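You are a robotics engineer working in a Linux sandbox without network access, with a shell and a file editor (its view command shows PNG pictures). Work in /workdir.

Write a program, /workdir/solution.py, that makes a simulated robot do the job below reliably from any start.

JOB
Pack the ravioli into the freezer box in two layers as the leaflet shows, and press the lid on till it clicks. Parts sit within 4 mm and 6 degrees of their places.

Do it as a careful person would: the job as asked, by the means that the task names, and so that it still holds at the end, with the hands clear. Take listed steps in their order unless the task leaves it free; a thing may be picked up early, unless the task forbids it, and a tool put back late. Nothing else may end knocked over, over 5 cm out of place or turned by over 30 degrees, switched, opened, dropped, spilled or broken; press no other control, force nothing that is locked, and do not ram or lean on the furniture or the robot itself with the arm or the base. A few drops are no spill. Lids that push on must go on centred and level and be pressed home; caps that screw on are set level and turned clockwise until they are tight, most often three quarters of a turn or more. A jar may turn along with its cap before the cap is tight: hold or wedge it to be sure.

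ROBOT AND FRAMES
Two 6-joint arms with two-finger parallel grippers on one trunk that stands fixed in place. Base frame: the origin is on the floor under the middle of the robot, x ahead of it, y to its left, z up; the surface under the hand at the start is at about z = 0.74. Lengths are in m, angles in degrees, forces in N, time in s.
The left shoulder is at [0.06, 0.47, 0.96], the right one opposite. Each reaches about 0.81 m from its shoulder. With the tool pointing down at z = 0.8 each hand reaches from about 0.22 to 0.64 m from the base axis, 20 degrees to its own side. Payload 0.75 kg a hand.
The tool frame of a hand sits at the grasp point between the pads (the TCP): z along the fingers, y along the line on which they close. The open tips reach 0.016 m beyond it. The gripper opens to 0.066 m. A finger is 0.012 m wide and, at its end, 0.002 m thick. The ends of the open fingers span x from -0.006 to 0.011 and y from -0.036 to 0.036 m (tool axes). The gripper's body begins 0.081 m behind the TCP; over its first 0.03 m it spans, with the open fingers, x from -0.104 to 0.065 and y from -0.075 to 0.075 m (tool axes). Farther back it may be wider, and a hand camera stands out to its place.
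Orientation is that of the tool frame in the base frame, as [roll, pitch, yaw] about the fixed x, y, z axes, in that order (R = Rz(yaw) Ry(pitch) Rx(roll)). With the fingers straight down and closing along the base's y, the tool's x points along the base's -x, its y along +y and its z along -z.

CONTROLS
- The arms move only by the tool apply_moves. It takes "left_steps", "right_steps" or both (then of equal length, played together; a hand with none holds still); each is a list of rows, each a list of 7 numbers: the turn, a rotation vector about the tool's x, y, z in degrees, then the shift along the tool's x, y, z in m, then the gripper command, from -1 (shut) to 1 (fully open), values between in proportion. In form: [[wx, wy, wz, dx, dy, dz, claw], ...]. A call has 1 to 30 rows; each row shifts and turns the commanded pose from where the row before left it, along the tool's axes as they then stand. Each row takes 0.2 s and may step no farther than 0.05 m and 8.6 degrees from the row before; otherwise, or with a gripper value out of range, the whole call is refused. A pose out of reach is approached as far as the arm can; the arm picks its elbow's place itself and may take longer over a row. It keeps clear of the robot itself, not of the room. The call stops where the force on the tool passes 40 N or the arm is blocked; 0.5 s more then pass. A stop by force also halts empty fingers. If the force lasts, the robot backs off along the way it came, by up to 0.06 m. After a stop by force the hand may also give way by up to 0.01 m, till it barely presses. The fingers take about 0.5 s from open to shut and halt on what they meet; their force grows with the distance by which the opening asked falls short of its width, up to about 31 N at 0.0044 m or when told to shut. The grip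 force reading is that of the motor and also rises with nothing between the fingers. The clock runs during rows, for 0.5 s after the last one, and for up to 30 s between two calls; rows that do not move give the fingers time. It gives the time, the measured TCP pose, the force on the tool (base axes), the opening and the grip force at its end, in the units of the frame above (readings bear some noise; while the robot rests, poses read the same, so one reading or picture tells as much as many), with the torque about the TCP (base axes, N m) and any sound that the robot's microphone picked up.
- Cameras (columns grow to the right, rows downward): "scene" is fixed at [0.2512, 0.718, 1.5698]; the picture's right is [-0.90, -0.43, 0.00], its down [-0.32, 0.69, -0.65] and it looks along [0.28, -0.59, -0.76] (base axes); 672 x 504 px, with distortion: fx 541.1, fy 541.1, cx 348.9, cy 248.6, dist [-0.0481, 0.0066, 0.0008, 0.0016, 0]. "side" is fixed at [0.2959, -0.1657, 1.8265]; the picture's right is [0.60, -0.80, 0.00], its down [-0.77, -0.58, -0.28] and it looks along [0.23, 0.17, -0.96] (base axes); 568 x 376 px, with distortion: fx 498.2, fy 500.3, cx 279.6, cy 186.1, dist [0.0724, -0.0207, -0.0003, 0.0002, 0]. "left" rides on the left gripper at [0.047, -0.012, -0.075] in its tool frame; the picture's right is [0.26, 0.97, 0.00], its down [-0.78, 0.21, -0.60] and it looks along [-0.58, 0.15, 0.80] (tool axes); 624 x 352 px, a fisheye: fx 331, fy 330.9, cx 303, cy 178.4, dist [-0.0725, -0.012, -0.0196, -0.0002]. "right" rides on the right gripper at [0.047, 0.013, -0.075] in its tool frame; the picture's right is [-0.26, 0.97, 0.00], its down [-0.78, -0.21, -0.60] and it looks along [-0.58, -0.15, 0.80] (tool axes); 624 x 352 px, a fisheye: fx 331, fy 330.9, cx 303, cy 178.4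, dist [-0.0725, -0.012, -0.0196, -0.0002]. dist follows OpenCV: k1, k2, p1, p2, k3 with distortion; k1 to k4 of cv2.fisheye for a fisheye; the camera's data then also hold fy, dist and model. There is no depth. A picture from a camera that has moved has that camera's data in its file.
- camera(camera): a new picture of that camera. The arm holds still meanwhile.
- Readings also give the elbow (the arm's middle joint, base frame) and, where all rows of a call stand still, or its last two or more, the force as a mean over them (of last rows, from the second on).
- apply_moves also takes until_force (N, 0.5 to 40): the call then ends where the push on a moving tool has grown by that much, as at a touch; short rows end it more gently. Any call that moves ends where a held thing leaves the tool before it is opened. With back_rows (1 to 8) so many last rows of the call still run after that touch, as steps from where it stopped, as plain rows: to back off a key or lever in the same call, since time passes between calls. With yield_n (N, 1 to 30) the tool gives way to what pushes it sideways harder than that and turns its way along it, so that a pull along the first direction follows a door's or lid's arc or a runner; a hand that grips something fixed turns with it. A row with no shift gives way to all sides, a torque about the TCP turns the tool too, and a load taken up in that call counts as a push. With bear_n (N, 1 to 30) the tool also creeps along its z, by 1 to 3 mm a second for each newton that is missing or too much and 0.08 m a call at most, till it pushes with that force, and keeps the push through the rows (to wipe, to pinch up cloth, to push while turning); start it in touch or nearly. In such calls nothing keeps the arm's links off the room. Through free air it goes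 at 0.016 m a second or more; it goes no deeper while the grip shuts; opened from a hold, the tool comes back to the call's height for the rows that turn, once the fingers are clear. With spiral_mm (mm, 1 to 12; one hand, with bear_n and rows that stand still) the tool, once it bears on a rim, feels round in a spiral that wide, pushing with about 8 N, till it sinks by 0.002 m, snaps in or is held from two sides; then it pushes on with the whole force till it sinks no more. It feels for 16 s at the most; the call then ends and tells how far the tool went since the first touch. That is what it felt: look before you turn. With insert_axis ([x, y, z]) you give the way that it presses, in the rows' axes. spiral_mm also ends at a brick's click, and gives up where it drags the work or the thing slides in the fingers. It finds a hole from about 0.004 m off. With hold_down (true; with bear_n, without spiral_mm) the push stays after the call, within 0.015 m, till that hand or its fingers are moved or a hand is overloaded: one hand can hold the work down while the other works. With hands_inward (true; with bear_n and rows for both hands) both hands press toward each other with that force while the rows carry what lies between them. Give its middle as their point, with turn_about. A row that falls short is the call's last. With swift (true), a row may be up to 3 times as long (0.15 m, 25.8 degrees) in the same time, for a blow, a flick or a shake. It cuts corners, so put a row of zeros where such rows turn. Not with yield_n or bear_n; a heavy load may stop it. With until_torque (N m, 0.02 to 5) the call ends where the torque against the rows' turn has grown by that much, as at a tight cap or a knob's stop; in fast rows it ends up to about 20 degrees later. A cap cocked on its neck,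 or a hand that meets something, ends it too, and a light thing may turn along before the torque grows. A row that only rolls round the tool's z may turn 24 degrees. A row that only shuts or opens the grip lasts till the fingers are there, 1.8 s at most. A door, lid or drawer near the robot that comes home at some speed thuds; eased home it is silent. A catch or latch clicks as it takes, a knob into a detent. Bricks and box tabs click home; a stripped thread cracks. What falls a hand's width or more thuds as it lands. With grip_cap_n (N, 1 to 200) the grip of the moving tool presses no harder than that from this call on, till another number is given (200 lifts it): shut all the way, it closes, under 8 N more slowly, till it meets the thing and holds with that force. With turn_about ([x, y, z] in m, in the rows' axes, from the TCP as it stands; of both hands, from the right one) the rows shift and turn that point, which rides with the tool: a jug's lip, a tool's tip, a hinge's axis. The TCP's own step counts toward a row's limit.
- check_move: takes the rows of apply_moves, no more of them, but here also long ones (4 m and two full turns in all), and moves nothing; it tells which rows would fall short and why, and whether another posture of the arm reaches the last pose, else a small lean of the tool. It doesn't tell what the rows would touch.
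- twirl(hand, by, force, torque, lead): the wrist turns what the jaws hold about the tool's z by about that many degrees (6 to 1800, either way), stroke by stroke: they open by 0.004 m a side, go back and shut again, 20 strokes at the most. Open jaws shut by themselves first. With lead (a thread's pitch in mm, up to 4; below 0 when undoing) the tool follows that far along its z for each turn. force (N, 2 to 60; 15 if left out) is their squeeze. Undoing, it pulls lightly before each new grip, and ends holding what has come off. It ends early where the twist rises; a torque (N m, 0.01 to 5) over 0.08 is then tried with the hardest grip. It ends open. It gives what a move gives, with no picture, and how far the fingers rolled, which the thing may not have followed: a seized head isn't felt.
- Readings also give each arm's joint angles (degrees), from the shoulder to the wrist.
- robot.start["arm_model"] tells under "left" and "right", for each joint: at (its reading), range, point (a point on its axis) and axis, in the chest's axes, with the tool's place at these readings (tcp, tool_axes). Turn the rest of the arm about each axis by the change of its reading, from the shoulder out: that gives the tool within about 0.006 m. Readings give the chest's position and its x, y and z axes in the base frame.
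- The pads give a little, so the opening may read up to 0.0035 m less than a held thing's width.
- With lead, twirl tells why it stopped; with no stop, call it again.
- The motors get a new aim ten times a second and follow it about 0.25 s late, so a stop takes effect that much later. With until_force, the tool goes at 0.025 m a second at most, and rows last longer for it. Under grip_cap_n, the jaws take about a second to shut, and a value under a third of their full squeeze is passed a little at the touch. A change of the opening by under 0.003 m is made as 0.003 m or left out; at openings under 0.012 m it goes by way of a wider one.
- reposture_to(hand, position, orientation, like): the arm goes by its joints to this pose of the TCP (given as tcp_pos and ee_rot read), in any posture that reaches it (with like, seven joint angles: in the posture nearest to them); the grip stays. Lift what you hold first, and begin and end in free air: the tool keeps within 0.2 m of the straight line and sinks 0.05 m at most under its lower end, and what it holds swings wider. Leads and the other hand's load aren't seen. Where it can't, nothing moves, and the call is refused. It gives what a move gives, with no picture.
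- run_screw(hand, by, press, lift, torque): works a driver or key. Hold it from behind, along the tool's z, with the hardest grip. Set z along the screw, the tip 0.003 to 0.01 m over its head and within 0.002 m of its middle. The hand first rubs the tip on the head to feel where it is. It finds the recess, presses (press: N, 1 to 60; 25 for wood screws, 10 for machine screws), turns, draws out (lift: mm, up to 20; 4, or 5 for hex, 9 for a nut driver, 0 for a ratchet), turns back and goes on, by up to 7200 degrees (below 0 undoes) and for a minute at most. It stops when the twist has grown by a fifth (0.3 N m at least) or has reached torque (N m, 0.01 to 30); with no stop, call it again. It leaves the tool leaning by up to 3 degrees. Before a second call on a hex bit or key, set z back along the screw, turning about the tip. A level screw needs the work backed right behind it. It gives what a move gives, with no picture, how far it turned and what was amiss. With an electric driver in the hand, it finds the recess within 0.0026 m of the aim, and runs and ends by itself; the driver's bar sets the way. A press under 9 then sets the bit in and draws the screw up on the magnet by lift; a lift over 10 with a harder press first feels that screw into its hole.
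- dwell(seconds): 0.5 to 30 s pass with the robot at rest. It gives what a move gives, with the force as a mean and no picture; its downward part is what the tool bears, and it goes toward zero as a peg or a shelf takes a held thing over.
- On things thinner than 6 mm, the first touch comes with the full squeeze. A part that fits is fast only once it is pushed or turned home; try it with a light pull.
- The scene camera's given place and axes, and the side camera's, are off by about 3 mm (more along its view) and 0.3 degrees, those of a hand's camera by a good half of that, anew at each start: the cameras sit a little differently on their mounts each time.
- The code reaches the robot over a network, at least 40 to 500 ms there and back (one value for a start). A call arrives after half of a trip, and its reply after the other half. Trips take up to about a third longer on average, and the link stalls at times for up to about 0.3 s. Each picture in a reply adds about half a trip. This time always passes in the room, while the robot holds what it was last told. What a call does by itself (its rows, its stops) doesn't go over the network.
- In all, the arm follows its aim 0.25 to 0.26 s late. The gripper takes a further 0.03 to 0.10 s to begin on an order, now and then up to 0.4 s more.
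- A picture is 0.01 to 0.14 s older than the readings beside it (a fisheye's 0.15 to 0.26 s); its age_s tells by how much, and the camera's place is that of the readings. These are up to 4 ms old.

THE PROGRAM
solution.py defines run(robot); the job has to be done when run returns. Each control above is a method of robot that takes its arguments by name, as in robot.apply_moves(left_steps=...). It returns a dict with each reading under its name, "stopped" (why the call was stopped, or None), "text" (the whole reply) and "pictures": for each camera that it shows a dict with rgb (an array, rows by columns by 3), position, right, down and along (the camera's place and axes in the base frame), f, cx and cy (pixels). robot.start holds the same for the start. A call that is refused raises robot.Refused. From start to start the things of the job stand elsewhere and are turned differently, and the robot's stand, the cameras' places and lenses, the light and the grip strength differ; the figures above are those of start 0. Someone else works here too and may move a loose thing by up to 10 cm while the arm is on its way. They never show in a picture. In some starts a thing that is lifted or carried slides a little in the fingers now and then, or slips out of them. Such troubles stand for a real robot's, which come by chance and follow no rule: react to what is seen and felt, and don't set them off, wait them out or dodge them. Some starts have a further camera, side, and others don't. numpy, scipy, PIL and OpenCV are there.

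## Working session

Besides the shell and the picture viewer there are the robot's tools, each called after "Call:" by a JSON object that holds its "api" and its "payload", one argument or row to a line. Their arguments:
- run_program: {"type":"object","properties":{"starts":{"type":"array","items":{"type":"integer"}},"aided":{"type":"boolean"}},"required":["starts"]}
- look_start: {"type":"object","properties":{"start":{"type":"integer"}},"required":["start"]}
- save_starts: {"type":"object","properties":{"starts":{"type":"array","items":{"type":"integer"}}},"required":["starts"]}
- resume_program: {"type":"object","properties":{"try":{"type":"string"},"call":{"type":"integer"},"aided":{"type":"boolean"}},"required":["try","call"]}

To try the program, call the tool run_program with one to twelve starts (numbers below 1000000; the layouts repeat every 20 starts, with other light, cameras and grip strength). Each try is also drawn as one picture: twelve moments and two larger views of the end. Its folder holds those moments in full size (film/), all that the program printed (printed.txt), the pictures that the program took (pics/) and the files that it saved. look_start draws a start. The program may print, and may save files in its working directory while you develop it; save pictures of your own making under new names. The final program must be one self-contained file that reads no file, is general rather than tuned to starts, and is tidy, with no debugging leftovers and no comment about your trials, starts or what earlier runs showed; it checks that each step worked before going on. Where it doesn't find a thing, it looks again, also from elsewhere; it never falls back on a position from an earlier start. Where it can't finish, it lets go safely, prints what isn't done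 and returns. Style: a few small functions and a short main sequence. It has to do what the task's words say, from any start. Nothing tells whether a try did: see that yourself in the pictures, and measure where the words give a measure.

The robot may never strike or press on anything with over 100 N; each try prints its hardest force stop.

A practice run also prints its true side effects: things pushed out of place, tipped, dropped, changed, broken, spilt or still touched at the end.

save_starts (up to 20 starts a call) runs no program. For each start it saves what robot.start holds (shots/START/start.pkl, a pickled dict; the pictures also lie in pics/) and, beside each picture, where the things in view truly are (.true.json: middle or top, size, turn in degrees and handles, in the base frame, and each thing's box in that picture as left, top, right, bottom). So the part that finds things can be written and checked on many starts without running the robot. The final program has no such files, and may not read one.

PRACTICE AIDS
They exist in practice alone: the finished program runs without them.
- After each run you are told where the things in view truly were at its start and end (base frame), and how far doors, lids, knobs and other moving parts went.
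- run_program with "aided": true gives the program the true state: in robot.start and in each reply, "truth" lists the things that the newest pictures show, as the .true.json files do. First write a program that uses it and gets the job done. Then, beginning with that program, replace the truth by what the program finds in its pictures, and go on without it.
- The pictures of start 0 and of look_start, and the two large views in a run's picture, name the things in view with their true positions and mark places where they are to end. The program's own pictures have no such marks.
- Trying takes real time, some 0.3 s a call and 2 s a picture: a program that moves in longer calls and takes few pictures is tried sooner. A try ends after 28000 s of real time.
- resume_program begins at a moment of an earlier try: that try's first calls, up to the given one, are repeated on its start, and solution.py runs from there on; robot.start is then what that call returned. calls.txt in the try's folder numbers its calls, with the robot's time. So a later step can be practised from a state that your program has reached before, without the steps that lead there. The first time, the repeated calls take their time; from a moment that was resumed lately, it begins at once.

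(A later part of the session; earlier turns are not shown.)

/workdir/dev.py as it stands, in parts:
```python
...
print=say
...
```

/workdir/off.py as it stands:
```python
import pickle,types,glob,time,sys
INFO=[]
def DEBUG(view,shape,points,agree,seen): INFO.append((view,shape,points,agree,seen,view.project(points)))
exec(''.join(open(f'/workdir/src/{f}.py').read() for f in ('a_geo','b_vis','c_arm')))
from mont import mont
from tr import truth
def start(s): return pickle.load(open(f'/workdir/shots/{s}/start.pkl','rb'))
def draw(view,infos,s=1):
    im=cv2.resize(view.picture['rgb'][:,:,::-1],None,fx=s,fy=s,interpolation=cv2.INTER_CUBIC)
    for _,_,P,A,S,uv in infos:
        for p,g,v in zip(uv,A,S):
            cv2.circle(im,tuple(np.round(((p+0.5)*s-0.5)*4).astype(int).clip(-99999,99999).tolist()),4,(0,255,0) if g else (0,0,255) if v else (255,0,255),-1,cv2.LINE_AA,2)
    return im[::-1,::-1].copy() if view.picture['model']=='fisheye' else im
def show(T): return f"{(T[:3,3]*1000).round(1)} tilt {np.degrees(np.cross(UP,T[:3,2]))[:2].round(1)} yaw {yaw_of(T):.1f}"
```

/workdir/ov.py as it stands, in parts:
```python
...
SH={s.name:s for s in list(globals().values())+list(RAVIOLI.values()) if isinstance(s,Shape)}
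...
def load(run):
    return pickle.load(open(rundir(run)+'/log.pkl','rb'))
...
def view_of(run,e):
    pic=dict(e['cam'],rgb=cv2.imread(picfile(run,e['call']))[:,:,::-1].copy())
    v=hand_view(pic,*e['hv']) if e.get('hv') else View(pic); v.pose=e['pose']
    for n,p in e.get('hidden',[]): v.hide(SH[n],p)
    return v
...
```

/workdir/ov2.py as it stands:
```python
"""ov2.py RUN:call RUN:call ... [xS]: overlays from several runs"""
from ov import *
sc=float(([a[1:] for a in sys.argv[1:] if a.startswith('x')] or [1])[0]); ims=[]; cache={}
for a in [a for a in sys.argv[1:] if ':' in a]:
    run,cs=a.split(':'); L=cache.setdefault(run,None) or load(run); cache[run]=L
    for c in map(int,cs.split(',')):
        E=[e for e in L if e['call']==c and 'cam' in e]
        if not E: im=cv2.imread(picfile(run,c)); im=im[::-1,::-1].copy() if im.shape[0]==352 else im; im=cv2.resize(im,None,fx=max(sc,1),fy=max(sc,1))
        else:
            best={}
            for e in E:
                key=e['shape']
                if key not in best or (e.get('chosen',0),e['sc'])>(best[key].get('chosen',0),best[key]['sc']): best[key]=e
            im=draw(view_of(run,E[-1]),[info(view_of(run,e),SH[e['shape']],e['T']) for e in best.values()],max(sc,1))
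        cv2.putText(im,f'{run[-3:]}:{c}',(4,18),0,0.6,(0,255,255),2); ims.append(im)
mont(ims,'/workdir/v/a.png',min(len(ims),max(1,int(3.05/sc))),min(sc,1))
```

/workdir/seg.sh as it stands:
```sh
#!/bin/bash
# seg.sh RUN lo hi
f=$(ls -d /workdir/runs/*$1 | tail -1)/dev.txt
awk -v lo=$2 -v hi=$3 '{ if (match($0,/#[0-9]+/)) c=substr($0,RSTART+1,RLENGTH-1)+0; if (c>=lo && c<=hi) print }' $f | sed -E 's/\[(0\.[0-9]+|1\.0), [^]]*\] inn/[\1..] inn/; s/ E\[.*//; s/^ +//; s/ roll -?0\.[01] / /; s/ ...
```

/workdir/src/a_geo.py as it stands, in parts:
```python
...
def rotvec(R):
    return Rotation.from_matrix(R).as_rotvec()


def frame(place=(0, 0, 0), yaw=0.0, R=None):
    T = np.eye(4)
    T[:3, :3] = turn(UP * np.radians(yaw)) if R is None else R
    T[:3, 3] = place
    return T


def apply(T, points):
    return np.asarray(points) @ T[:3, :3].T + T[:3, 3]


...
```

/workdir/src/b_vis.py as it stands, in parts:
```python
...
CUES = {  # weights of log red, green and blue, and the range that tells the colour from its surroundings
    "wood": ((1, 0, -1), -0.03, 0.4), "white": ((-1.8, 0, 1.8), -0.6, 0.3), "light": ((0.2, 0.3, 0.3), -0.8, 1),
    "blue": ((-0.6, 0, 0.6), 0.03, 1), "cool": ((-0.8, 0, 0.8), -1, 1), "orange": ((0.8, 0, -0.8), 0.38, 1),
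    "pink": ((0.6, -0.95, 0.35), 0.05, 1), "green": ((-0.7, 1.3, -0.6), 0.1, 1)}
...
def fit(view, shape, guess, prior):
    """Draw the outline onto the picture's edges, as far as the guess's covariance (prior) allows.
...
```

```bash
cd /workdir && ./seg.sh 024_start132 60 170 190 | grep -v "^mv.* l to" | cut -c1-190
```

```text
spot#60 box [ 552.2 -401.3 751.2] y90.0 [0.8] inn[ 0.1 -1.4 0. ] v0.5 TRUE [ 554 -403 779] y-90 t0
spot#60 long divider [ 553.6 -401.6 755. ] t[-0. -2.1] y89.9 [0.65..] inn[-0.1 -0.3 0.2] v1.7 TRUE [ 553 -404 767] y-90 t0
misfit long divider [-0.3 -1.4 -0.3] t[-2.1 0. ] y-0.1
== long divider call 60 clock 117.4
mv#61 r to [ 347.5 -206.8 860. ] hd 0.1 lean -0.0 off [ 0.5 -3.6 -1.3] r[-0.8 -0.3 0.1] F[-2.8, -2.8, 0.1] st 0.00
spot#62 short divider [ 393.1 -176.5 752. ] y90.3 [0.88] inn[-5.1 8.8 -0. ] v0.9 TRUE [ 395 -178 763] y-90 t0
misfit short divider [ 159. -255.8 -3.4] y-89.7
mv#63 r to [ 393.2 -196.5 819. ] hd -269.7 lean -0.0 off [ 0.3 -0.3 0.9] r[0.1 0.2 0.1] F[1.1, 0.5, 0.7] st 0.00
spot#64 short divider [ 393.2 -176.5 751.9] y90.1 [0.96] inn[ 0.4 0. -0.1] v1.0 TRUE [ 395 -178 763] y-90 t0
mv#65 r to [ 393.3 -196.5 781.9] hd -269.9 lean -0.0 off [-1.7 1.9 0.3] r[-0. -0. 0.1] F[0.7, 0.1, 2.0] st 0.00
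spot#66 short divider [ 393.4 -176.4 751.9] y90.1 [0.96] inn[0.2 0. 0. ] v1.0 TRUE [ 395 -178 763] y-90 t0
mv#67 r to [ 393.4 -196.4 763.9] hd -269.9 lean -0.0 off [ 0.4 -0.2 -1.3] r[-0. 0.1 0.1] F[-0.3, 0.5, 1.2] st 0.00
grip#68 right 0.0000 {'grip_cap_n': 31} -> w 0.0023 F 26.8 at [ 393.7 -195.7 761.5] hd -269.6 lean 0.3 roll -0.0
mv#69 r to [ 393.7 -195.7 791.5] hd -269.6 lean 0.3 off [ 0.3 -0.5 1.6] r[-0.1 0.1 0.1] F[-0.2, -0.9, -3.1] st 0.00
mv#71 r to [ 472.9 -432.3 834.8] hd 0.1 lean 0.2 off [-2.5 2.3 -1.1] r[ 1. -0.2 -0.2] F[0.3, -0.1, 1.4] st 0.00
spot#72 box [ 552.1 -401.4 751.2] y90.0 [0.7..] inn[ 0.3 -0.4 0. ] v0.5 TRUE [ 554 -403 779] y-90 t0
mv#73 r to [ 534.5 -440.2 824.8] hd 24.2 lean 0.2 off [-1.2 0.2 0. ] r[-0.2 0.4 0.1] F[1.1, -0.5, 1.4] st 0.00
spot#74 box [ 552. -401.5 751.2] y90.0 [0.67..] inn[-0. -0.5 -0. ] v0.4 TRUE [ 554 -403 779] y-90 t0
mv#75 r to [ 534.4 -440.3 819.8] hd 24.1 lean 0.1 off [0.2 1.4 0.4] r[ 0.1 -0.4 0.1] F[1.2, 0.0, 0.9] st 0.00
mv#76 r to [ 532.8 -432.5 796.8] hd 0.1 lean 0.1 off [-0.3 -0.5 -2.7] r[ 0. 0.4 -0.1] F[1.1, -0.7, 0.8] st 0.00
spot#77 box [ 552.2 -401.7 751.2] y89.9 [0.52..] inn[-0. -0.3 0.2] v0.5 TRUE [ 554 -403 779] y-90 t0
mv#78 r to [ 532.9 -432.6 790.9] hd 0.1 lean 0.1 off [ 0.1 -0.6 1.5] r[-0.2 0.1 0.1] F[0.7, -0.4, 1.6] st 0.00
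mv#79 r to [ 532.9 -432.6 790.9] hd 0.1 lean 0.1 off [0.4 0.7 0.5] r[ 0.1 -0.2 -0.1] F[1.3, -0.8, 2.5] st 0.00
mv#80 r to [ 532.9 -432.6 764.9] hd 0.1 lean 0.1 off [0.6 0. 0.9] r[-0.1 -0.4 0.1] F[1.6, 0.2, 1.4] st 0.00
grip#81 right 0.0143 {} -> w 0.0142 F 0.1 at [ 531.3 -433. 762.5] hd 0.2 lean -0.1 roll -0.0
mv#82 r to [ 531.3 -433. 832.5] hd 0.2 lean -0.1 off [ 1.3 -0.1 0.9] r[-0. -0.1 0.1] F[-0.5, -0.5, -2.8] st 0.00
grip#83 right 0.0660 {} -> w 0.0658 F 0.0 at [ 532.8 -432.7 834.7] hd 0.3 lean 0.1 roll 0.1
spot#84 box [ 552.2 -401.7 751.2] y89.9 [0.6..] inn[-0.1 -0.2 -0. ] v0.5 TRUE [ 554 -403 779] y-90 t0
spot#84 short divider [ 553. -434.1 754.6] t[-3. -0.1] y0.1 [0.95] inn[ 0.1 -1.6 -0.7] v5.3 TRUE [ 554 -434 767] y180 t0
mv#85 r to [ 498.1 -472.4 862.6] hd 49.3 lean -0.0 off [-0.7 2.1 0.5] r[ 0.1 -0.2 -0.1] F[6.0, 0.1, -0.1] st 0.00
spot#86 box [ 552. -401.7 751.2] y90.0 [0.68..] inn[ 0. -0.2 0.3] v0.5 TRUE [ 554 -403 779] y-90 t0
spot#86 short divider [ 562.5 -426. 751.6] t[12.8 0.3] y0.2 [0.57..] inn[ 9.4 8.5 -3. ] v2.8 TRUE [ 554 -434 767] y180 t0
misfit short divider [-10.5 -6.7 -3.6] t[-12.7 -0.3] y-179.8
the short divider is off its place
mv#88 r to [ 496.3 -409.4 872.6] hd 7.9 lean -0.0 off [-0.1 0.6 -0.5] r[0. 0.2 0.1] F[-4.1, -0.7, -0.5] st 0.00
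spot#89 box [ 552.2 -401.7 751.6] y90.0 [0.73..] inn[-0.1 0.1 -0.7] v0.7 TRUE [ 554 -403 779] y-90 t0
mv#90 r to [ 508.3 -464.8 863.6] hd 50.2 lean -0.0 off [ 1.9 -0.5 0.5] r[-0. -0.6 -0.2] F[-3.7, 0.0, 0.0] st 0.00
spot#91 short divider [ 564.7 -426.3 752.1] t[12.1 0.4] y0.3 [0.87] inn[ 2. -0.2 -3.6] v2.6 TRUE [ 554 -434 767] y180 t0
misfit short divider [-12.4 -6.4 -3.6] t[-12.1 -0.3] y-179.8
mv#92 r to [ 544.7 -426.4 819.1] hd 0.3 lean -0.0 off [-3. 2.1 1. ] r[ 0.2 0.3 -0.1] F[1.1, 0.0, 1.3] st 0.00
spot#93 short divider [ 548.9 -436.1 753.9] t[-7.1 0. ] y0.1 [0.41..] inn[-15.7 -10. 1.8] v5.2 TRUE [ 554 -434 767] y180 t0
mv#94 r to [ 528.9 -436.1 820.9] hd 0.1 lean -0.0 off [-0.8 0.6 -0.7] r[-0.2 0.1 0. ] F[6.9, -0.8, -0.8] st 0.00
spot#95 short divider [ 547.5 -435.4 755.7] t[-6.4 -0.1] y0.1 [0.96] inn[-1.5 0.9 1.8] v4.0 TRUE [ 554 -434 767] y180 t0
mv#96 r to [ 527.5 -435.5 785.7] hd 0.1 lean -0.0 off [ 1.4 -0.5 1.1] r[ 0.2 -0.2 0.2] F[1.1, 0.0, 1.4] st 0.00
spot#97 short divider [ 547.5 -435.4 755.6] t[-6.3 -0.3] y0.1 [0.96] inn[ 0.1 0. -0.1] v3.8 TRUE [ 554 -434 767] y180 t0
mv#98 r to [ 527.5 -435.5 767.6] hd 0.1 lean -0.0 off [ 1. -1.1 -1. ] r[0. 0. 0.1] F[1.3, -0.2, 2.6] st 0.00
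mv#99 r to [ 527.5 -435.5 767.6] hd 0.1 lean -0.0 off [ 0.3 -0.9 -1.1] r[-0.2 0. 0.1] F[4.8, -0.3, -2.1] st 0.00
grip#100 right 0.0000 {'grip_cap_n': 31} -> w 0.0023 F 26.7 at [ 527.6 -435.8 766.7] hd 0.2 lean -0.0 roll -0.1
mv#101 r to [ 527.6 -435.8 796.7] hd 0.2 lean -0.0 off [-0.4 -0. 1.2] r[-0. 0.1 -0.1] F[-0.5, -0.1, -2.8] st 0.00
mv#103 r to [ 466.2 -432.5 836.1] hd -0.1 lean -2.6 off [-1.3 -1.4 -0.9] r[ 0.1 -0.4 -0.2] F[0.6, 0.1, 0.9] st 0.00
spot#104 box [ 552.6 -405.4 751.6] y90.4 [0.55..] inn[ 0.5 -3.7 0. ] v0.7 TRUE [ 554 -407 779] y-90 t0
mv#105 r to [ 529.2 -446.9 826.1] hd 24.2 lean -2.6 off [ 0.5 -0.4 0.9] r[-0.5 -0.2 0.3] F[0.7, -0.1, 1.4] st 0.00
spot#106 box [ 552.4 -405.5 751.6] y90.4 [0.7..] inn[-0.2 -0.1 0. ] v0.4 TRUE [ 554 -407 779] y-90 t0
mv#107 r to [ 529.1 -447. 821.1] hd 24.3 lean -2.6 off [-0.2 2.2 -0.2] r[0.5 0.3 0.2] F[0.8, -0.1, 1.3] st 0.00
mv#108 r to [ 529.1 -447. 821.1] hd 24.3 lean -2.6 off [ 0.1 0.5 -0.7] r[-0.1 0.1 -0.1] F[3.2, 0.2, -1.3] st 0.00
mv#109 r to [ 526.8 -436.5 798.1] hd 0.3 lean -2.6 off [ 0.6 -1.6 -0.7] r[-0.2 -0.1 -0.2] F[-0.1, -0.5, 0.9] st 0.00
spot#110 box [ 552.3 -405.5 751.6] y90.4 [0.54..] inn[-0. -0.1 -0.1] v0.5 TRUE [ 554 -407 779] y-90 t0
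mv#111 r to [ 526.6 -436.6 792.1] hd 0.3 lean -2.6 off [-0.5 -0.2 1. ] r[0. 0.2 0.2] F[-0.4, -0.7, 1.5] st 0.00
mv#112 r to [ 526.6 -436.6 766.1] hd 0.3 lean -2.6 off [0.8 0.5 2.1] r[-0.1 -0.3 -0.3] F[-1.8, 0.0, 4.9] st 0.00
grip#113 right 0.0143 {} -> w 0.0142 F 0.1 at [ 527.7 -436.1 768.1] hd -0.0 lean -2.2 roll 0.1
mv#114 r to [ 527.7 -436.1 838.1] hd -0.0 lean -2.2 off [ 0.6 0.5 -2.1] r[-0.2 0.2 -0. ] F[0.4, 0.3, -2.4] st 0.00
grip#115 right 0.0660 {} -> w 0.0661 F 0.0 at [ 528.7 -436.2 837.6] hd 0.1 lean -2.3 roll -0.2
spot#116 box [ 552.2 -405.6 751.6] y90.3 [0.61..] inn[-0.3 -0. -0.1] v0.5 TRUE [ 553 -407 779] y-90 t0
spot#116 short divider [ 553. -437.5 754.9] t[-3. -0.] y-0.1 [0.97] inn[-0.4 -1.4 -0.7] v5.3 TRUE [ 554 -438 767] y180 t0
mv#117 r to [ 497.9 -475.5 862.9] hd 48.9 lean -0.0 off [-0.9 1.4 -2.4] r[ 0.4 -0.1 0.1] F[6.0, 0.2, -1.4] st 0.00
spot#118 box [ 552.2 -405.6 751.6] y90.3 [0.69..] inn[ 0.1 -0. -0.1] v0.5 TRUE [ 553 -407 779] y-90 t0
spot#118 short divider [ 557.7 -435.5 751.1] t[-2.4 1.1] y0.5 [0.58..] inn[ 4.7 2. -3.8] v2.5 TRUE [ 554 -438 767] y180 t0
misfit short divider [-5.3 -1.1 -4.4] t[ 2.5 -1.1] y-179.9
the short divider is off its place
mv#120 r to [ 496.4 -412.9 872.6] hd 7.4 lean -0.0 off [-0.4 -0.5 2.4] r[-0.5 -0.3 0. ] F[-4.4, -0.4, -0.4] st 0.00
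spot#121 box [ 552.2 -405.3 751.8] y90.3 [0.75..] inn[-0.1 0.3 -0.3] v0.7 TRUE [ 553 -407 779] y-90 t0
mv#122 r to [ 502.7 -473.8 863.8] hd 49.1 lean -0.0 off [ 0.4 0.5 -2.3] r[ 0.6 0.1 -0.1] F[-3.1, 0.5, 0.6] st 0.00
spot#123 short divider [ 560.8 -429.6 752.5] t[13.2 0.3] y0.0 [0.82..] inn[ 3. 6.3 -3.3] v2.7 TRUE [ 554 -438 767] y180 t0
misfit short divider [-8.5 -6.7 -3.3] t[-13.2 -0.3] y179.8
mv#124 r to [ 540.8 -429.6 819.5] hd 0.0 lean -0.0 off [ 0.2 -0.9 -0.8] r[-0.4 -0.1 0.3] F[1.7, 0.0, 2.4] st 0.00
spot#125 short divider [ 544.2 -439.5 754. ] t[-6.4 0.1] y-0.2 [0.41..] inn[-16.7 -10.1 1.5] v5.1 TRUE [ 554 -438 767] y180 t0
mv#126 r to [ 524.2 -439.4 821. ] hd -0.2 lean -0.0 off [ 0.6 0.6 -0. ] r[ 0.5 0.3 -0.5] F[6.0, 0.8, -1.3] st 0.00
spot#127 short divider [ 542.7 -438.9 755.8] t[-5.9 -0.1] y-0.2 [0.95] inn[-1.5 0.8 1.7] v4.0 TRUE [ 554 -438 767] y180 t0
mv#128 r to [ 522.7 -438.9 785.8] hd -0.2 lean -0.0 off [0.3 0.4 0.7] r[-0.3 -0. 0.1] F[1.7, -0.1, 1.2] st 0.00
spot#129 short divider [ 542.9 -438.7 755.4] t[-6.1 -0.1] y-0.3 [0.94] inn[ 0.2 0.3 -0.3] v3.8 TRUE [ 554 -438 767] y180 t0
mv#130 r to [ 522.9 -438.7 767.4] hd -0.3 lean -0.0 off [0.1 0.6 1.9] r[-0.1 -0.1 0.1] F[0.7, -0.8, 2.5] st 0.00
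grip#131 right 0.0000 {'grip_cap_n': 31} -> w 0.0023 F 26.8 at [ 522. -437.6 767.4] hd -0.0 lean 0.1 roll 0.1
mv#132 r to [ 522. -437.6 797.4] hd -0.0 lean 0.1 off [ 1.4 -0.9 1.7] r[ 0.1 -0.1 0.2] F[-0.3, 0.2, -3.1] st 0.00
mv#134 r to [ 471.5 -436.6 837.8] hd 0.3 lean 0.0 off [ 0.5 -0.3 0.2] r[-0.3 -0.1 -0.3] F[0.3, -0.3, 1.3] st 0.00
spot#135 box [ 553.7 -407.2 751.8] y90.6 [0.63..] inn[ 1.6 -1.9 0.1] v0.7 TRUE [ 555 -408 779] y-89 t0
mv#136 r to [ 535. -446.8 827.8] hd 24.7 lean -0.0 off [-0.6 1.1 -0.2] r[ 0.3 0.3 -0.1] F[0.9, -0.7, 1.4] st 0.00
spot#137 box [ 553.6 -407.2 751.8] y90.7 [0.69..] inn[-0.1 -0. -0.1] v0.5 TRUE [ 555 -408 779] y-89 t0
mv#138 r to [ 534.9 -446.9 822.8] hd 24.7 lean -0.0 off [ 0.3 -0.9 -0.3] r[-0.3 -0.2 0.3] F[0.3, 0.0, 1.7] st 0.00
mv#139 r to [ 533. -438.4 799.8] hd 0.7 lean -0.0 off [1.6 4. 1.2] r[ 0.3 -0.3 0.9] F[0.9, 0.9, 2.9] st 0.00
spot#140 box [ 558.6 -414.4 751.8] y89.5 [0.05..] inn[ 5. -7.2 -0.1] v0.7 TRUE [ 561 -416 779] y-91 t0
mv#141 r to [ 537.3 -445. 793.7] hd -0.3 lean -6.3 off [1.3 1.4 2.4] r[ 0.3 -0.5 -0.1] F[-5.1, 0.5, 3.1] st 0.00
mv#142 r to [ 537.3 -445. 793.7] hd -0.3 lean -6.3 off [ 0.8 -0.3 0.8] r[-0.2 0.1 0.1] F[-5.5, 1.0, 2.8] st 0.00
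!! call 143 stopped: stopped in row 8 (right hand): the force on the tool changed by as much as was asked; the commanded pose now lies on the row's lin
mv#143 r to [ 537.3 -445. 767.7] hd -0.3 lean -6.3 off [ 1.9 -2.1 12.1] r[-0.1 -0.5 -0.1] F[-1.1, 0.2, 6.2] st 0.00
the short divider does not go down
mv#144 r to [ 539.2 -447.1 855. ] hd -0.3 lean -5.8 off [1.1 0.2 5.1] r[-0. -0.4 0. ] F[0.2, 0.3, -3.0] st 0.00
mv#146 r to [ 502.6 -420.6 872.6] hd 6.4 lean -0.0 off [1. 0.4 1.2] r[-0.6 -0.2 0.1] F[5.5, 0.9, -1.3] st 0.00
spot#147 box [ 565.2 -423.5 752. ] y87.0 [0.71..] inn[ 6.8 -9.7 0.1] v0.6 TRUE [ 567 -425 779] y-93 t0
mv#148 r to [ 482.4 -450.5 839.3] hd -2.5 lean -21.2 off [1.1 0.5 0. ] r[ 0.6 -0.3 0.1] F[1.0, 0.0, 1.1] st 0.00
spot#149 box [ 565.1 -423.5 751.9] y87.0 [0.53..] inn[-0.1 -0. -0.2] v0.6 TRUE [ 567 -425 779] y-93 t0
mv#150 r to [ 544.8 -444.6 829.4] hd -26.4 lean -21.2 off [ 0.4 -0.7 0. ] r[-0.2 0.1 0.1] F[0.9, -0.5, 0.7] st 0.33
spot#151 box [ 564.7 -423.4 751.9] y86.8 [0.59..] inn[-0.5 0.1 -0.1] v0.5 TRUE [ 567 -425 779] y-93 t0
mv#152 r to [ 544.5 -444.5 824.4] hd -26.4 lean -21.2 off [0.7 0.3 0.2] r[ 0. 0.3 -0.1] F[1.3, 0.3, 2.0] st 0.31
mv#153 r to [ 542.1 -452.9 801.4] hd -2.4 lean -21.2 roll 0.2 off [ 0.3 -1.1 1.3] r[-0.1 -0.3 -0.4] F[-4.9, 0.4, 2.1] st 0.40
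spot#154 box [ 568.7 -416.4 751.9] y89.6 [0.09..] inn[ 4.1 7.1 -0. ] v0.7 TRUE [ 570 -418 779] y-90 t0
mv#155 r to [ 549.8 -446.8 796.9] hd 0.9 lean -25.7 roll 0.2 off [-0.2 -3.2 -0.4] r[-0.4 -0.1 -0.5] F[-9.8, -0.9, 3.1] st 0.91
mv#156 r to [ 549.8 -446.8 796.9] hd 0.9 lean -25.7 roll 0.2 off [-0.6 1.7 -1.4] r[-0. 0.1 0.3] F[-8.6, -0.4, 1.9] st 0.91
mv#157 r to [ 549.8 -446.8 796.9] hd 0.9 lean -25.7 roll 0.2 off [-0.6 4.2 -0.7] r[0.5 0.4 0.4] F[-7.7, -0.4, 1.1] st 0.91
mv#158 r to [ 549.8 -446.8 796.9] hd 0.9 lean -25.7 roll 0.2 off [-0.1 2.7 -1.2] r[0.2 0.2 0.5] F[9.5, 1.3, 0.4] st 0.91
mv#159 r to [ 549.8 -446.8 796.9] hd 0.9 lean -25.7 roll 0.2 off [-0.2 2.5 -1.4] r[0.3 0.1 0.4] F[5.9, 0.9, -0.4] st 0.91
mv#160 r to [ 549.8 -446.8 796.9] hd 0.9 lean -25.7 roll 0.2 off [-1.5 -1. -0.9] r[-0.1 0.5 -0.6] F[3.8, -0.7, -1.9] st 0.91
mv#161 r to [ 549.8 -446.8 796.9] hd 0.9 lean -25.7 roll 0.2 off [-0. -2. -0.6] r[-0.3 0. -0.3] F[1.4, -0.4, -2.0] st 0.91
mv#162 r to [ 549.8 -446.8 796.9] hd 0.9 lean -25.7 roll 0.2 off [ 0.9 -0.7 0.6] r[-0.2 -0.3 0.1] F[-1.3, -0.7, -2.0] st 0.91
!! call 163 stopped: stopped in row 8 (right hand): the force on the tool changed by as much as was asked; the commanded pose now lies on the row's lin
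mv#163 r to [ 549.8 -446.8 770.9] hd 0.9 lean -25.7 roll 0.2 off [ 1.1 0.9 10.6] r[ 0.4 -0.6 0. ] F[8.2, 0.7, 3.6] st 0.89
the short divider does not go down
mv#164 r to [ 550.9 -445.9 855. ] hd 0.9 lean -25.1 roll 0.6 off [ 1.8 -0.4 5.9] r[-0.3 -0.7 0. ] F[-1.4, -0.3, -2.5] st 1.02
mv#166 r to [ 512.7 -422.3 872.6] hd 6.0 lean -0.0 off [0.1 0.2 1.8] r[-0.2 -0.2 -0.1] F[6.0, -0.1, -0.3] st 0.00
spot#167 box [ 575.1 -409.9 752. ] y92.9 [0.75..] inn[6.5 6.9 0. ] v0.6 TRUE [ 577 -411 779] y-87 t0
the box is out of reach
mv#168 r to [ 512.3 -422.8 876.3] hd 5.8 lean 0.1 roll -0.2 off [ 0.3 -0.3 0.7] r[-0.2 -0. 0.2] F[0.0, 0.2, -3.2] st 0.00
mv#170 r to [ 519.1 -416.4 872.6] hd 6.6 lean -0.0 off [-1.8 0.3 -0.3] r[ 0.2 -0.1 -0.2] F[-4.9, -0.2, -0.7] st 0.00
```

```bash
cd /workdir && python3 ov2.py 024_start132:84,86,91,118 x1.5
```

```text
(no output)
```

View /workdir/v/a.png

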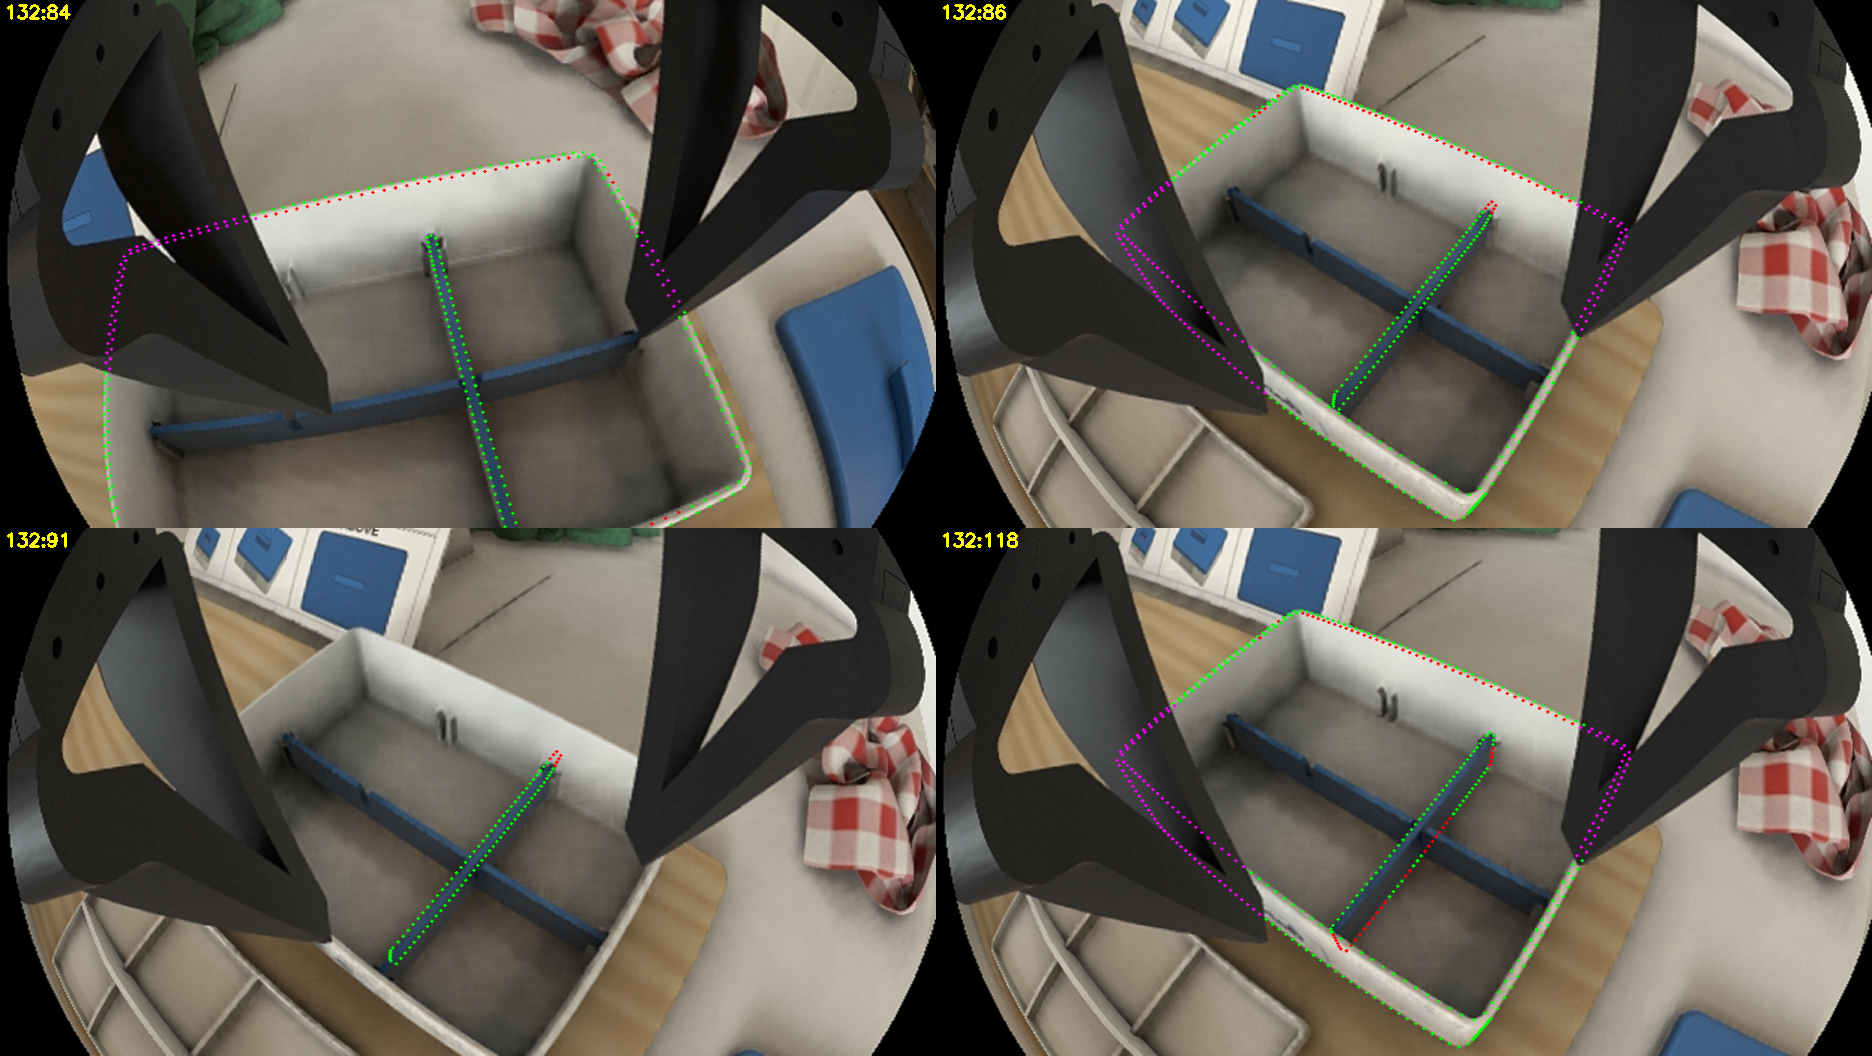

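```bash
cd /workdir && cat > t52.py <<'E'
from ov import *
import collections, off
np.set_printoptions(precision=2,suppress=True,linewidth=200)
cases=[]
for d in sorted(glob.glob('runs/024*'))+sorted(glob.glob('runs/022*')):
    run=d[5:]; L=load(run); seen=set(); box={}
    for e in L:
        if e['shape']=='box' and e.get('chosen'): box[e['call']]=e['T']
    last=None
    for e in L:
        if e['shape']=='box' and e.get('chosen'): last=e['T']
        if 'cam' in e and 'divider' in e['shape'] and e['pose'][2,3]>0.3 and e['call'] not in seen and last is not None:
            seen.add(e['call'])
            T=e['truth'] or []; B=[t for t in T if t['name']=='freezer box']; D=[t for t in T if t['name']==e['shape']]
            if not B or not D: continue
            t=min(D,key=lambda t:norm(np.array(t['centre'][:2])-e['T'][:2,3]))
            p=apply(inv(frame(B[0]['centre'],B[0]['yaw'])),t['centre'])
            if abs(p[1])>0.003 or abs(p[2]+0.012)>0.002 or t['tilt']>2 or min(abs(abs(p[0])-0.031*('short' in e['shape'])),1)>0.003: continue
            q=apply(inv(last),e['T'][:3,3]); home=last@(frame((0.031*np.sign(q[0]),0,0.004),90) if 'short' in e['shape'] else frame((0,0,0.004)))
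            eye=apply(inv(home),e['pose'][:3,3]); cases.append((run,e,home,'along' if abs(eye[1])<0.03 else 'oblique'))
print(len(cases))
for w in ((-0.8,0,0.8),(-1,0,0.5),(-1,0,0.3),(-1,0,0)):
    CUES['cool']=(w,-2,2); R=collections.defaultdict(list)
    for run,e,home,kind in cases:
        v=view_of(run,e); F=fit(v,SH[e['shape']],e['guess'],e['prior']); o=inv(home)@F.pose
        if o[0,0]<0: o=o@frame(yaw=180)
        R[kind,e['shape'][:5]].append((F.share,*(o[:3,3]*1000),*np.degrees(rotvec(o[:3,:3])),run[2]+run[-3:],e['call']))
    print(w)
    for k,v in sorted(R.items()):
        A=np.array([x[:7] for x in v]); print('  ',k,len(v),'share',np.percentile(A[:,0],[0,10,50]),'med',np.median(abs(A[:,1:]),0),'max',abs(A[:,1:]).max(0))
E
python3 t52.py
```

```text
150
(-0.8, 0, 0.8)
   ('along', 'long ') 16 share [0.8  0.84 0.88] med [0.57 1.51 0.48 2.33 0.08 0.2 ] max [2.66 2.44 1.31 3.26 0.22 0.49]
   ('along', 'short') 36 share [0.41 0.83 0.95] med [0.7  1.44 0.55 2.98 0.09 0.17] max [12.03  4.82  2.56 13.76  0.34  0.49]
   ('oblique', 'long ') 65 share [0.54 0.71 0.83] med [1.81 1.31 0.89 0.6  0.12 0.3 ] max [246.85 142.87   3.74   2.97   0.76  18.61]
   ('oblique', 'short') 33 share [0.57 0.74 0.81] med [1.31 0.83 0.72 2.02 0.28 0.22] max [12.64  7.03  3.24 13.4   0.88  0.57]
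(-1, 0, 0.5)
   ('along', 'long ') 16 share [0.8  0.81 0.88] med [0.5  1.7  0.63 2.7  0.1  0.17] max [1.48 2.61 1.17 3.52 0.3  0.61]
   ('along', 'short') 36 share [0.41 0.71 0.94] med [0.67 1.59 0.61 3.44 0.08 0.19] max [12.02  4.81  2.14 13.76  0.25  0.89]
   ('oblique', 'long ') 65 share [0.63 0.72 0.9 ] med [1.37 0.88 0.57 0.54 0.05 0.38] max [246.65 142.84   3.77   2.75   0.78  18.46]
   ('oblique', 'short') 33 share [0.65 0.78 0.91] med [1.13 0.74 0.61 2.14 0.26 0.15] max [ 6.86  6.59  3.06 12.63  1.03  0.56]
(-1, 0, 0.3)
   ('along', 'long ') 16 share [0.6  0.69 0.84] med [0.82 1.73 0.56 2.71 0.1  0.12] max [1.44 2.63 1.02 3.35 0.28 0.73]
   ('along', 'short') 36 share [0.37 0.65 0.86] med [0.69 1.62 0.59 3.52 0.08 0.23] max [12.03  4.79  2.11 13.77  0.36  1.02]
   ('oblique', 'long ') 65 share [0.58 0.71 0.9 ] med [1.47 0.75 0.53 0.58 0.05 0.4 ] max [246.44 142.8    3.8    2.72   0.77  18.46]
   ('oblique', 'short') 33 share [0.45 0.7  0.89] med [1.15 0.7  0.69 2.13 0.24 0.15] max [4.45 3.65 3.64 5.2  0.74 1.79]
(-1, 0, 0)
   ('along', 'long ') 16 share [0.3  0.37 0.6 ] med [0.74 1.86 0.3  1.7  0.11 0.25] max [3.08 2.62 2.1  4.72 0.47 1.25]
   ('along', 'short') 36 share [0.28 0.53 0.72] med [0.73 1.64 0.47 3.26 0.13 0.33] max [12.08  4.62  2.6  13.84  0.98  1.71]
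   ('oblique', 'long ') 65 share [0.35 0.7  0.88] med [1.52 0.69 0.57 0.72 0.07 0.42] max [246.47 142.47   3.79   2.71   0.78  18.31]
   ('oblique', 'short') 33 share [0.59 0.63 0.87] med [1.15 0.67 0.69 2.11 0.31 0.16] max [4.39 1.75 3.76 3.31 0.88 0.51]
```

```bash
cd /workdir && ./seg.sh 024_start143 40 100 190 | grep -v "^mv.* l to" | cut -c1-190; python3 ov2.py 024_start143:45,53,55,64 x1.5
```

```text
mv#40 r to [ 357.2 -148.4 763.9] hd -269.9 lean -0.0 off [1.1 0.8 1.1] r[ 0.3 -0.2 0.1] F[1.5, 1.9, -1.2] st 0.00
grip#41 right 0.0000 {'grip_cap_n': 31} -> w 0.0019 F 25.9 at [ 356.9 -148.1 764.5] hd -269.5 lean 0.3 roll 0.1
mv#42 r to [ 356.9 -148.1 794.5] hd -269.5 lean 0.3 off [2. 1.9 1.1] r[ 0.1 -0.2 -0.4] F[0.8, 0.5, -2.9] st 0.00
mv#44 r to [ 550.3 -498.1 838.2] hd 89.9 lean 0.3 off [-0.1 3.4 -5. ] r[0.8 0.5 0.5] F[1.4, -0.6, 1.1] st 0.00
spot#45 box [ 550.2 -438.1 751.5] y89.8 [0.56..] inn[-0.2 0.3 -0.5] v0.6 TRUE [ 543 -439 779] y90 t0
!! call 46 stopped: stopped in row 1 (right hand): the held thing left the tool; the commanded pose is now the measured one
the long divider slipped out of the fingers
grip#47 right 0.0050 {} -> w 0.0061 F 0.0 at [ 546.9 -494.6 832. ] hd -269.6 lean 1.1 roll 1.2
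mv#48 r to [ 546.9 -494.6 855.3] hd -269.6 lean 1.1 roll 1.2 off [ 3.8 -0.5 6.9] r[-0.1 -0.6 -0.1] F[-0.1, -0.5, -2.5] st 0.00
grip#49 right 0.0660 {} -> w 0.0657 F 0.1 at [ 551.2 -495.3 864.5] hd -269.7 lean 1.0 roll 0.3
mv#51 r to [ 494.1 -441.7 872.6] hd 3.7 lean -0.0 off [-0.8 -3.4 -2.1] r[-0.2 -0.1 -0.2] F[5.0, 0.3, 0.0] st 0.00
spot#52 box [ 550.4 -437.5 751.9] y89.8 [0.75..] inn[-0. 0.7 -0.3] v0.7 TRUE [ 543 -439 779] y90 t0
mv#53 r to [ 495.2 -445.3 863.9] hd 0.7 lean -0.0 off [1. 1.6 0.3] r[ 0.1 -0.1 -0.1] F[-3.9, 0.4, -0.1] st 0.00
spot#54 long divider NOT SEEN [ 546.3 -496.7 755.9] y90.7 [0.8..] inn[20.1 6. 6.4] vinf TRUE [ 542 -479 798] y-89 t20
mv#55 r to [ 501.6 -489.8 890.9] hd 45.7 lean -0.0 off [-0.8 0.4 1.7] r[-0.2 0.1 0.4] F[3.2, -0.7, -1.0] st 0.00
spot#56 long divider NOT SEEN [ 546.3 -496.7 755.9] y90.7 [0.88..] inn[16.2 6.6 10.9] vinf TRUE [ 542 -479 798] y-89 t20
mv#57 r to [ 500.5 -400.7 890.9] hd -44.3 lean -0.0 off [ 0. 0.2 -2.9] r[ 0.1 0.3 -0.4] F[-4.7, 0.0, 0.5] st 0.00
spot#58 long divider [ 559.2 -492.8 761.4] t[-3.3 1.7] y96.2 [0.89] inn[13.3 4.7 5.7] v3.4 TRUE [ 542 -479 798] y-89 t20
mv#59 r to [ 470.7 -482. 956.6] hd 26.2 lean -0.0 off [-2.2 -0.6 -0.4] r[-0.2 0.3 0.3] F[0.1, 0.6, -2.4] st 0.00
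spot#60 long divider [ 561.2 -489.6 767. ] t[-3.2 1.4] y99.7 [0.53..] inn[2.7 3.7 5.7] v2.0 TRUE [ 542 -479 798] y-89 t20
misfit long divider [-52. -11. 11.1] t[1.4 3.2] y9.9
mv#61 r to [ 561.2 -489.6 834. ] hd -260.3 lean -0.0 off [0.8 1.7 0.1] r[ 0.3 0. -0.3] F[0.0, 0.2, 0.7] st 0.00
spot#62 long divider [ 547.6 -545.3 753.7] t[-0.1 -1.5] y89.8 [0.1..] inn[-14. -56. -13.3] v3.8 TRUE [ 542 -479 798] y-89 t20
mv#63 r to [ 547.6 -545.3 820.7] hd 89.8 lean -0.0 off [-0.5 -1.4 0.6] r[-0. -0.1 0.1] F[0.9, 0.2, 1.4] st 0.00
spot#64 long divider NOT SEEN [ 547.6 -545.3 753.7] t[-0.1 -1.5] y89.8 [0.03..] inn[ 0.4 -2.7 3.4] v3.8 TRUE [ 542 -479 798] y-89 t20
the long divider is not where it was
grip#65 right 0.0707 {} -> w 0.0657 F 0.0 at [ 547. -546.6 820.5] hd 89.9 lean -0.0 roll -0.1
mv#66 r to [ 547. -546.6 854.5] hd 89.9 lean -0.0 off [ 0.4 -0.8 0.1] r[-0.1 -0.2 -0.1] F[0.5, -1.1, -2.0] st 0.00
grip#67 right 0.0660 {} -> w 0.0657 F 0.1 at [ 547.5 -547.4 855.2] hd 89.9 lean -0.2 roll -0.4
mv#69 r to [ 494.2 -441.2 872.6] hd 3.8 lean -0.0 off [ 0.3 -0.4 1.1] r[ 0.1 -0.1 -0.1] F[4.2, 0.8, -1.7] st 0.00
spot#70 box [ 550.4 -438.3 751.8] y89.9 [0.75..] inn[-0.2 -0.9 -0.3] v0.7 TRUE [ 543 -439 779] y90 t0
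mv#71 r to [ 497.4 -493.2 860. ] hd -0.2 lean -0.0 off [ 3.4 -0.7 -1. ] r[-0.4 0. 0.3] F[-3.9, -0.1, 0.9] st 0.00
spot#72 long divider NOT SEEN [ 547.6 -545.3 752. ] y89.8 [0.17..] inn[ 1.8 10.1 1.1] vinf TRUE [ 542 -479 798] y-89 t20
mv#73 r to [ 503.1 -537.7 887. ] hd 44.8 lean -0.0 off [-2.6 3.3 2.2] r[ 0.6 0.1 -0.1] F[-1.3, -0.4, -2.1] st 0.00
spot#74 long divider NOT SEEN [ 547.6 -545.3 752. ] y89.8 [0.17..] inn[27.2 -0.4 3.8] vinf TRUE [ 542 -479 798] y-89 t20
mv#75 r to [ 503.4 -448.6 887. ] hd -45.2 lean -0.0 off [ 0.5 -2.3 -3.6] r[-0.2 -0. -0.1] F[-4.1, 0.1, -0.2] st 0.00
spot#76 long divider [ 569.1 -546.3 754.7] t[-0.9 4.5] y97.8 [0.97] inn[22.2 -0.4 2.8] v2.9 TRUE [ 542 -479 798] y-89 t20
misfit long divider [-107.9 -19. -1.1] t[4.5 0.9] y8.0
mv#78 r to [ 569.1 -546.3 821.7] hd -262.2 lean -0.0 off [-0.1 0.7 0.5] r[0. 0.3 0.2] F[1.5, -0.2, 1.5] st 0.00
spot#79 long divider NOT SEEN [ 569.1 -546.3 754.7] t[-0.9 4.5] y97.8 [0.0..] inn[0. 0. 0.] v2.9 TRUE [ 542 -479 798] y-89 t20
the long divider is not where it was
grip#80 right 0.0707 {} -> w 0.0657 F 0.1 at [ 568.5 -545.6 821.2] hd -262.0 lean -0.0 roll 0.4
mv#81 r to [ 568.5 -545.6 854.4] hd -262.0 lean -0.0 roll 0.4 off [-0.1 -0.1 -0.6] r[ 0.1 0. -0.1] F[0.4, 0.6, -2.4] st 0.00
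grip#82 right 0.0660 {} -> w 0.0657 F 0.1 at [ 568.9 -545.6 854.3] hd -262.0 lean 0.0 roll 0.4
mv#84 r to [ 494.2 -441.9 872.6] hd 3.7 lean -0.0 off [-1. -0.3 1. ] r[-0.1 -0.4 -0.1] F[5.8, 0.1, -1.1] st 0.00
spot#85 box [ 550.1 -439. 751.9] y89.7 [0.75..] inn[-0.4 -0.7 -0.3] v0.7 TRUE [ 543 -439 779] y90 t0
mv#86 r to [ 512.1 -501.6 860. ] hd 7.8 lean -0.0 off [-1. -1.4 -1.3] r[0.1 0.4 0.4] F[-3.9, 0.6, -0.4] st 0.00
spot#87 long divider [ 575.4 -538.1 762.2] t[-2.5 6.8] y101.9 [0.71..] inn[ 6.5 9. 10.3] v3.2 TRUE [ 542 -479 798] y-89 t20
mv#88 r to [ 530.2 -540.1 896.3] hd 56.9 lean -0.0 off [0.7 1.5 0.8] r[-0.1 -0.1 0.1] F[-5.6, 1.0, -0.8] st 0.00
spot#89 long divider [ 564.7 -538.1 766.3] t[-2.7 6. ] y98.2 [0.18..] inn[-11. 0. 4.1] v3.5 TRUE [ 542 -479 798] y-89 t20
mv#90 r to [ 506.9 -448.9 899.7] hd -36.8 lean -0.0 off [-0.1 -0. 0.1] r[ 0. 0.1 -0.1] F[5.9, 0.3, -0.7] st 0.00
spot#91 long divider [ 562.7 -542.5 771.9] t[-1.5 4.8] y98.2 [0.82] inn[-2.4 -4.4 5.3] v1.7 TRUE [ 542 -479 798] y-89 t20
misfit long divider [-103.4 -13.2 16.1] t[4.7 1.5] y8.5
mv#92 r to [ 562.7 -542.5 838.9] hd -261.8 lean -0.0 off [-0.3 1.1 -0.9] r[ 0.1 0.1 -0.3] F[0.6, 0.8, 1.6] st 0.00
spot#93 long divider [ 548.2 -544.8 776.4] t[-4. 5.1] y90.9 [0.13..] inn[-14.8 -2.6 4.4] v3.0 TRUE [ 542 -479 798] y-89 t20
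mv#94 r to [ 548.2 -544.8 843.4] hd -269.1 lean -0.0 off [ 0.6 -0.1 -0. ] r[-0.3 0.1 0.5] F[5.9, -0.2, -0.8] st 0.00
spot#95 long divider [ 554.5 -543.8 777.4] t[-4.8 4.6] y93.2 [0.13..] inn[6.4 1. 1.1] v3.3 TRUE [ 542 -479 798] y-89 t20
mv#96 r to [ 554.5 -543.8 807.4] hd -266.8 lean -0.0 off [0.5 1.2 1.3] r[-0. -0.2 -0.4] F[-2.2, 0.1, 1.8] st 0.00
spot#97 long divider [ 554. -543.7 778.3] t[-5.2 4.8] y93.0 [0.65..] inn[-0.6 0. 0.8] v3.1 TRUE [ 542 -479 798] y-89 t20
mv#98 r to [ 554. -543.7 790.3] hd -267.0 lean -0.0 off [ 5.8 0.2 15.4] r[-0.2 -1.6 0.8] F[-5.1, 1.1, 19.0] st 0.00
something holds the right hand up
grip#99 right 0.0699 {} -> w 0.0649 F 0.2 at [ 559.8 -543.5 805.6] hd -266.1 lean -0.3 roll -1.6
mv#100 r to [ 559.8 -543.5 854.9] hd -266.1 lean -0.3 roll -1.6 off [ -4.4 -1.4 -17. ] r[ 0.2 2.1 -0.5] F[0.1, 0.3, -2.5] st 0.00[ WARN:0@0.552] global loadsave.cpp:275 findDecoder imread_('/workdir/runs/024_start143/p0053.png'): can't open/read file: check file path/integrity
Traceback (most recent call last):
  File "/workdir/ov2.py", line 8, in <module>
    if not E: im=cv2.imread(picfile(run,c)); im=im[::-1,::-1].copy() if im.shape[0]==352 else im; im=cv2.resize(im,None,fx=max(sc,1),fy=max(sc,1))
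                                                                        ^^^^^^^^
AttributeError: 'NoneType' object has no attribute 'shape'
```

```bash
cd /workdir && python3 ov2.py 024_start143:45,52,54,56 x1.5
```

```text
(no output)
```

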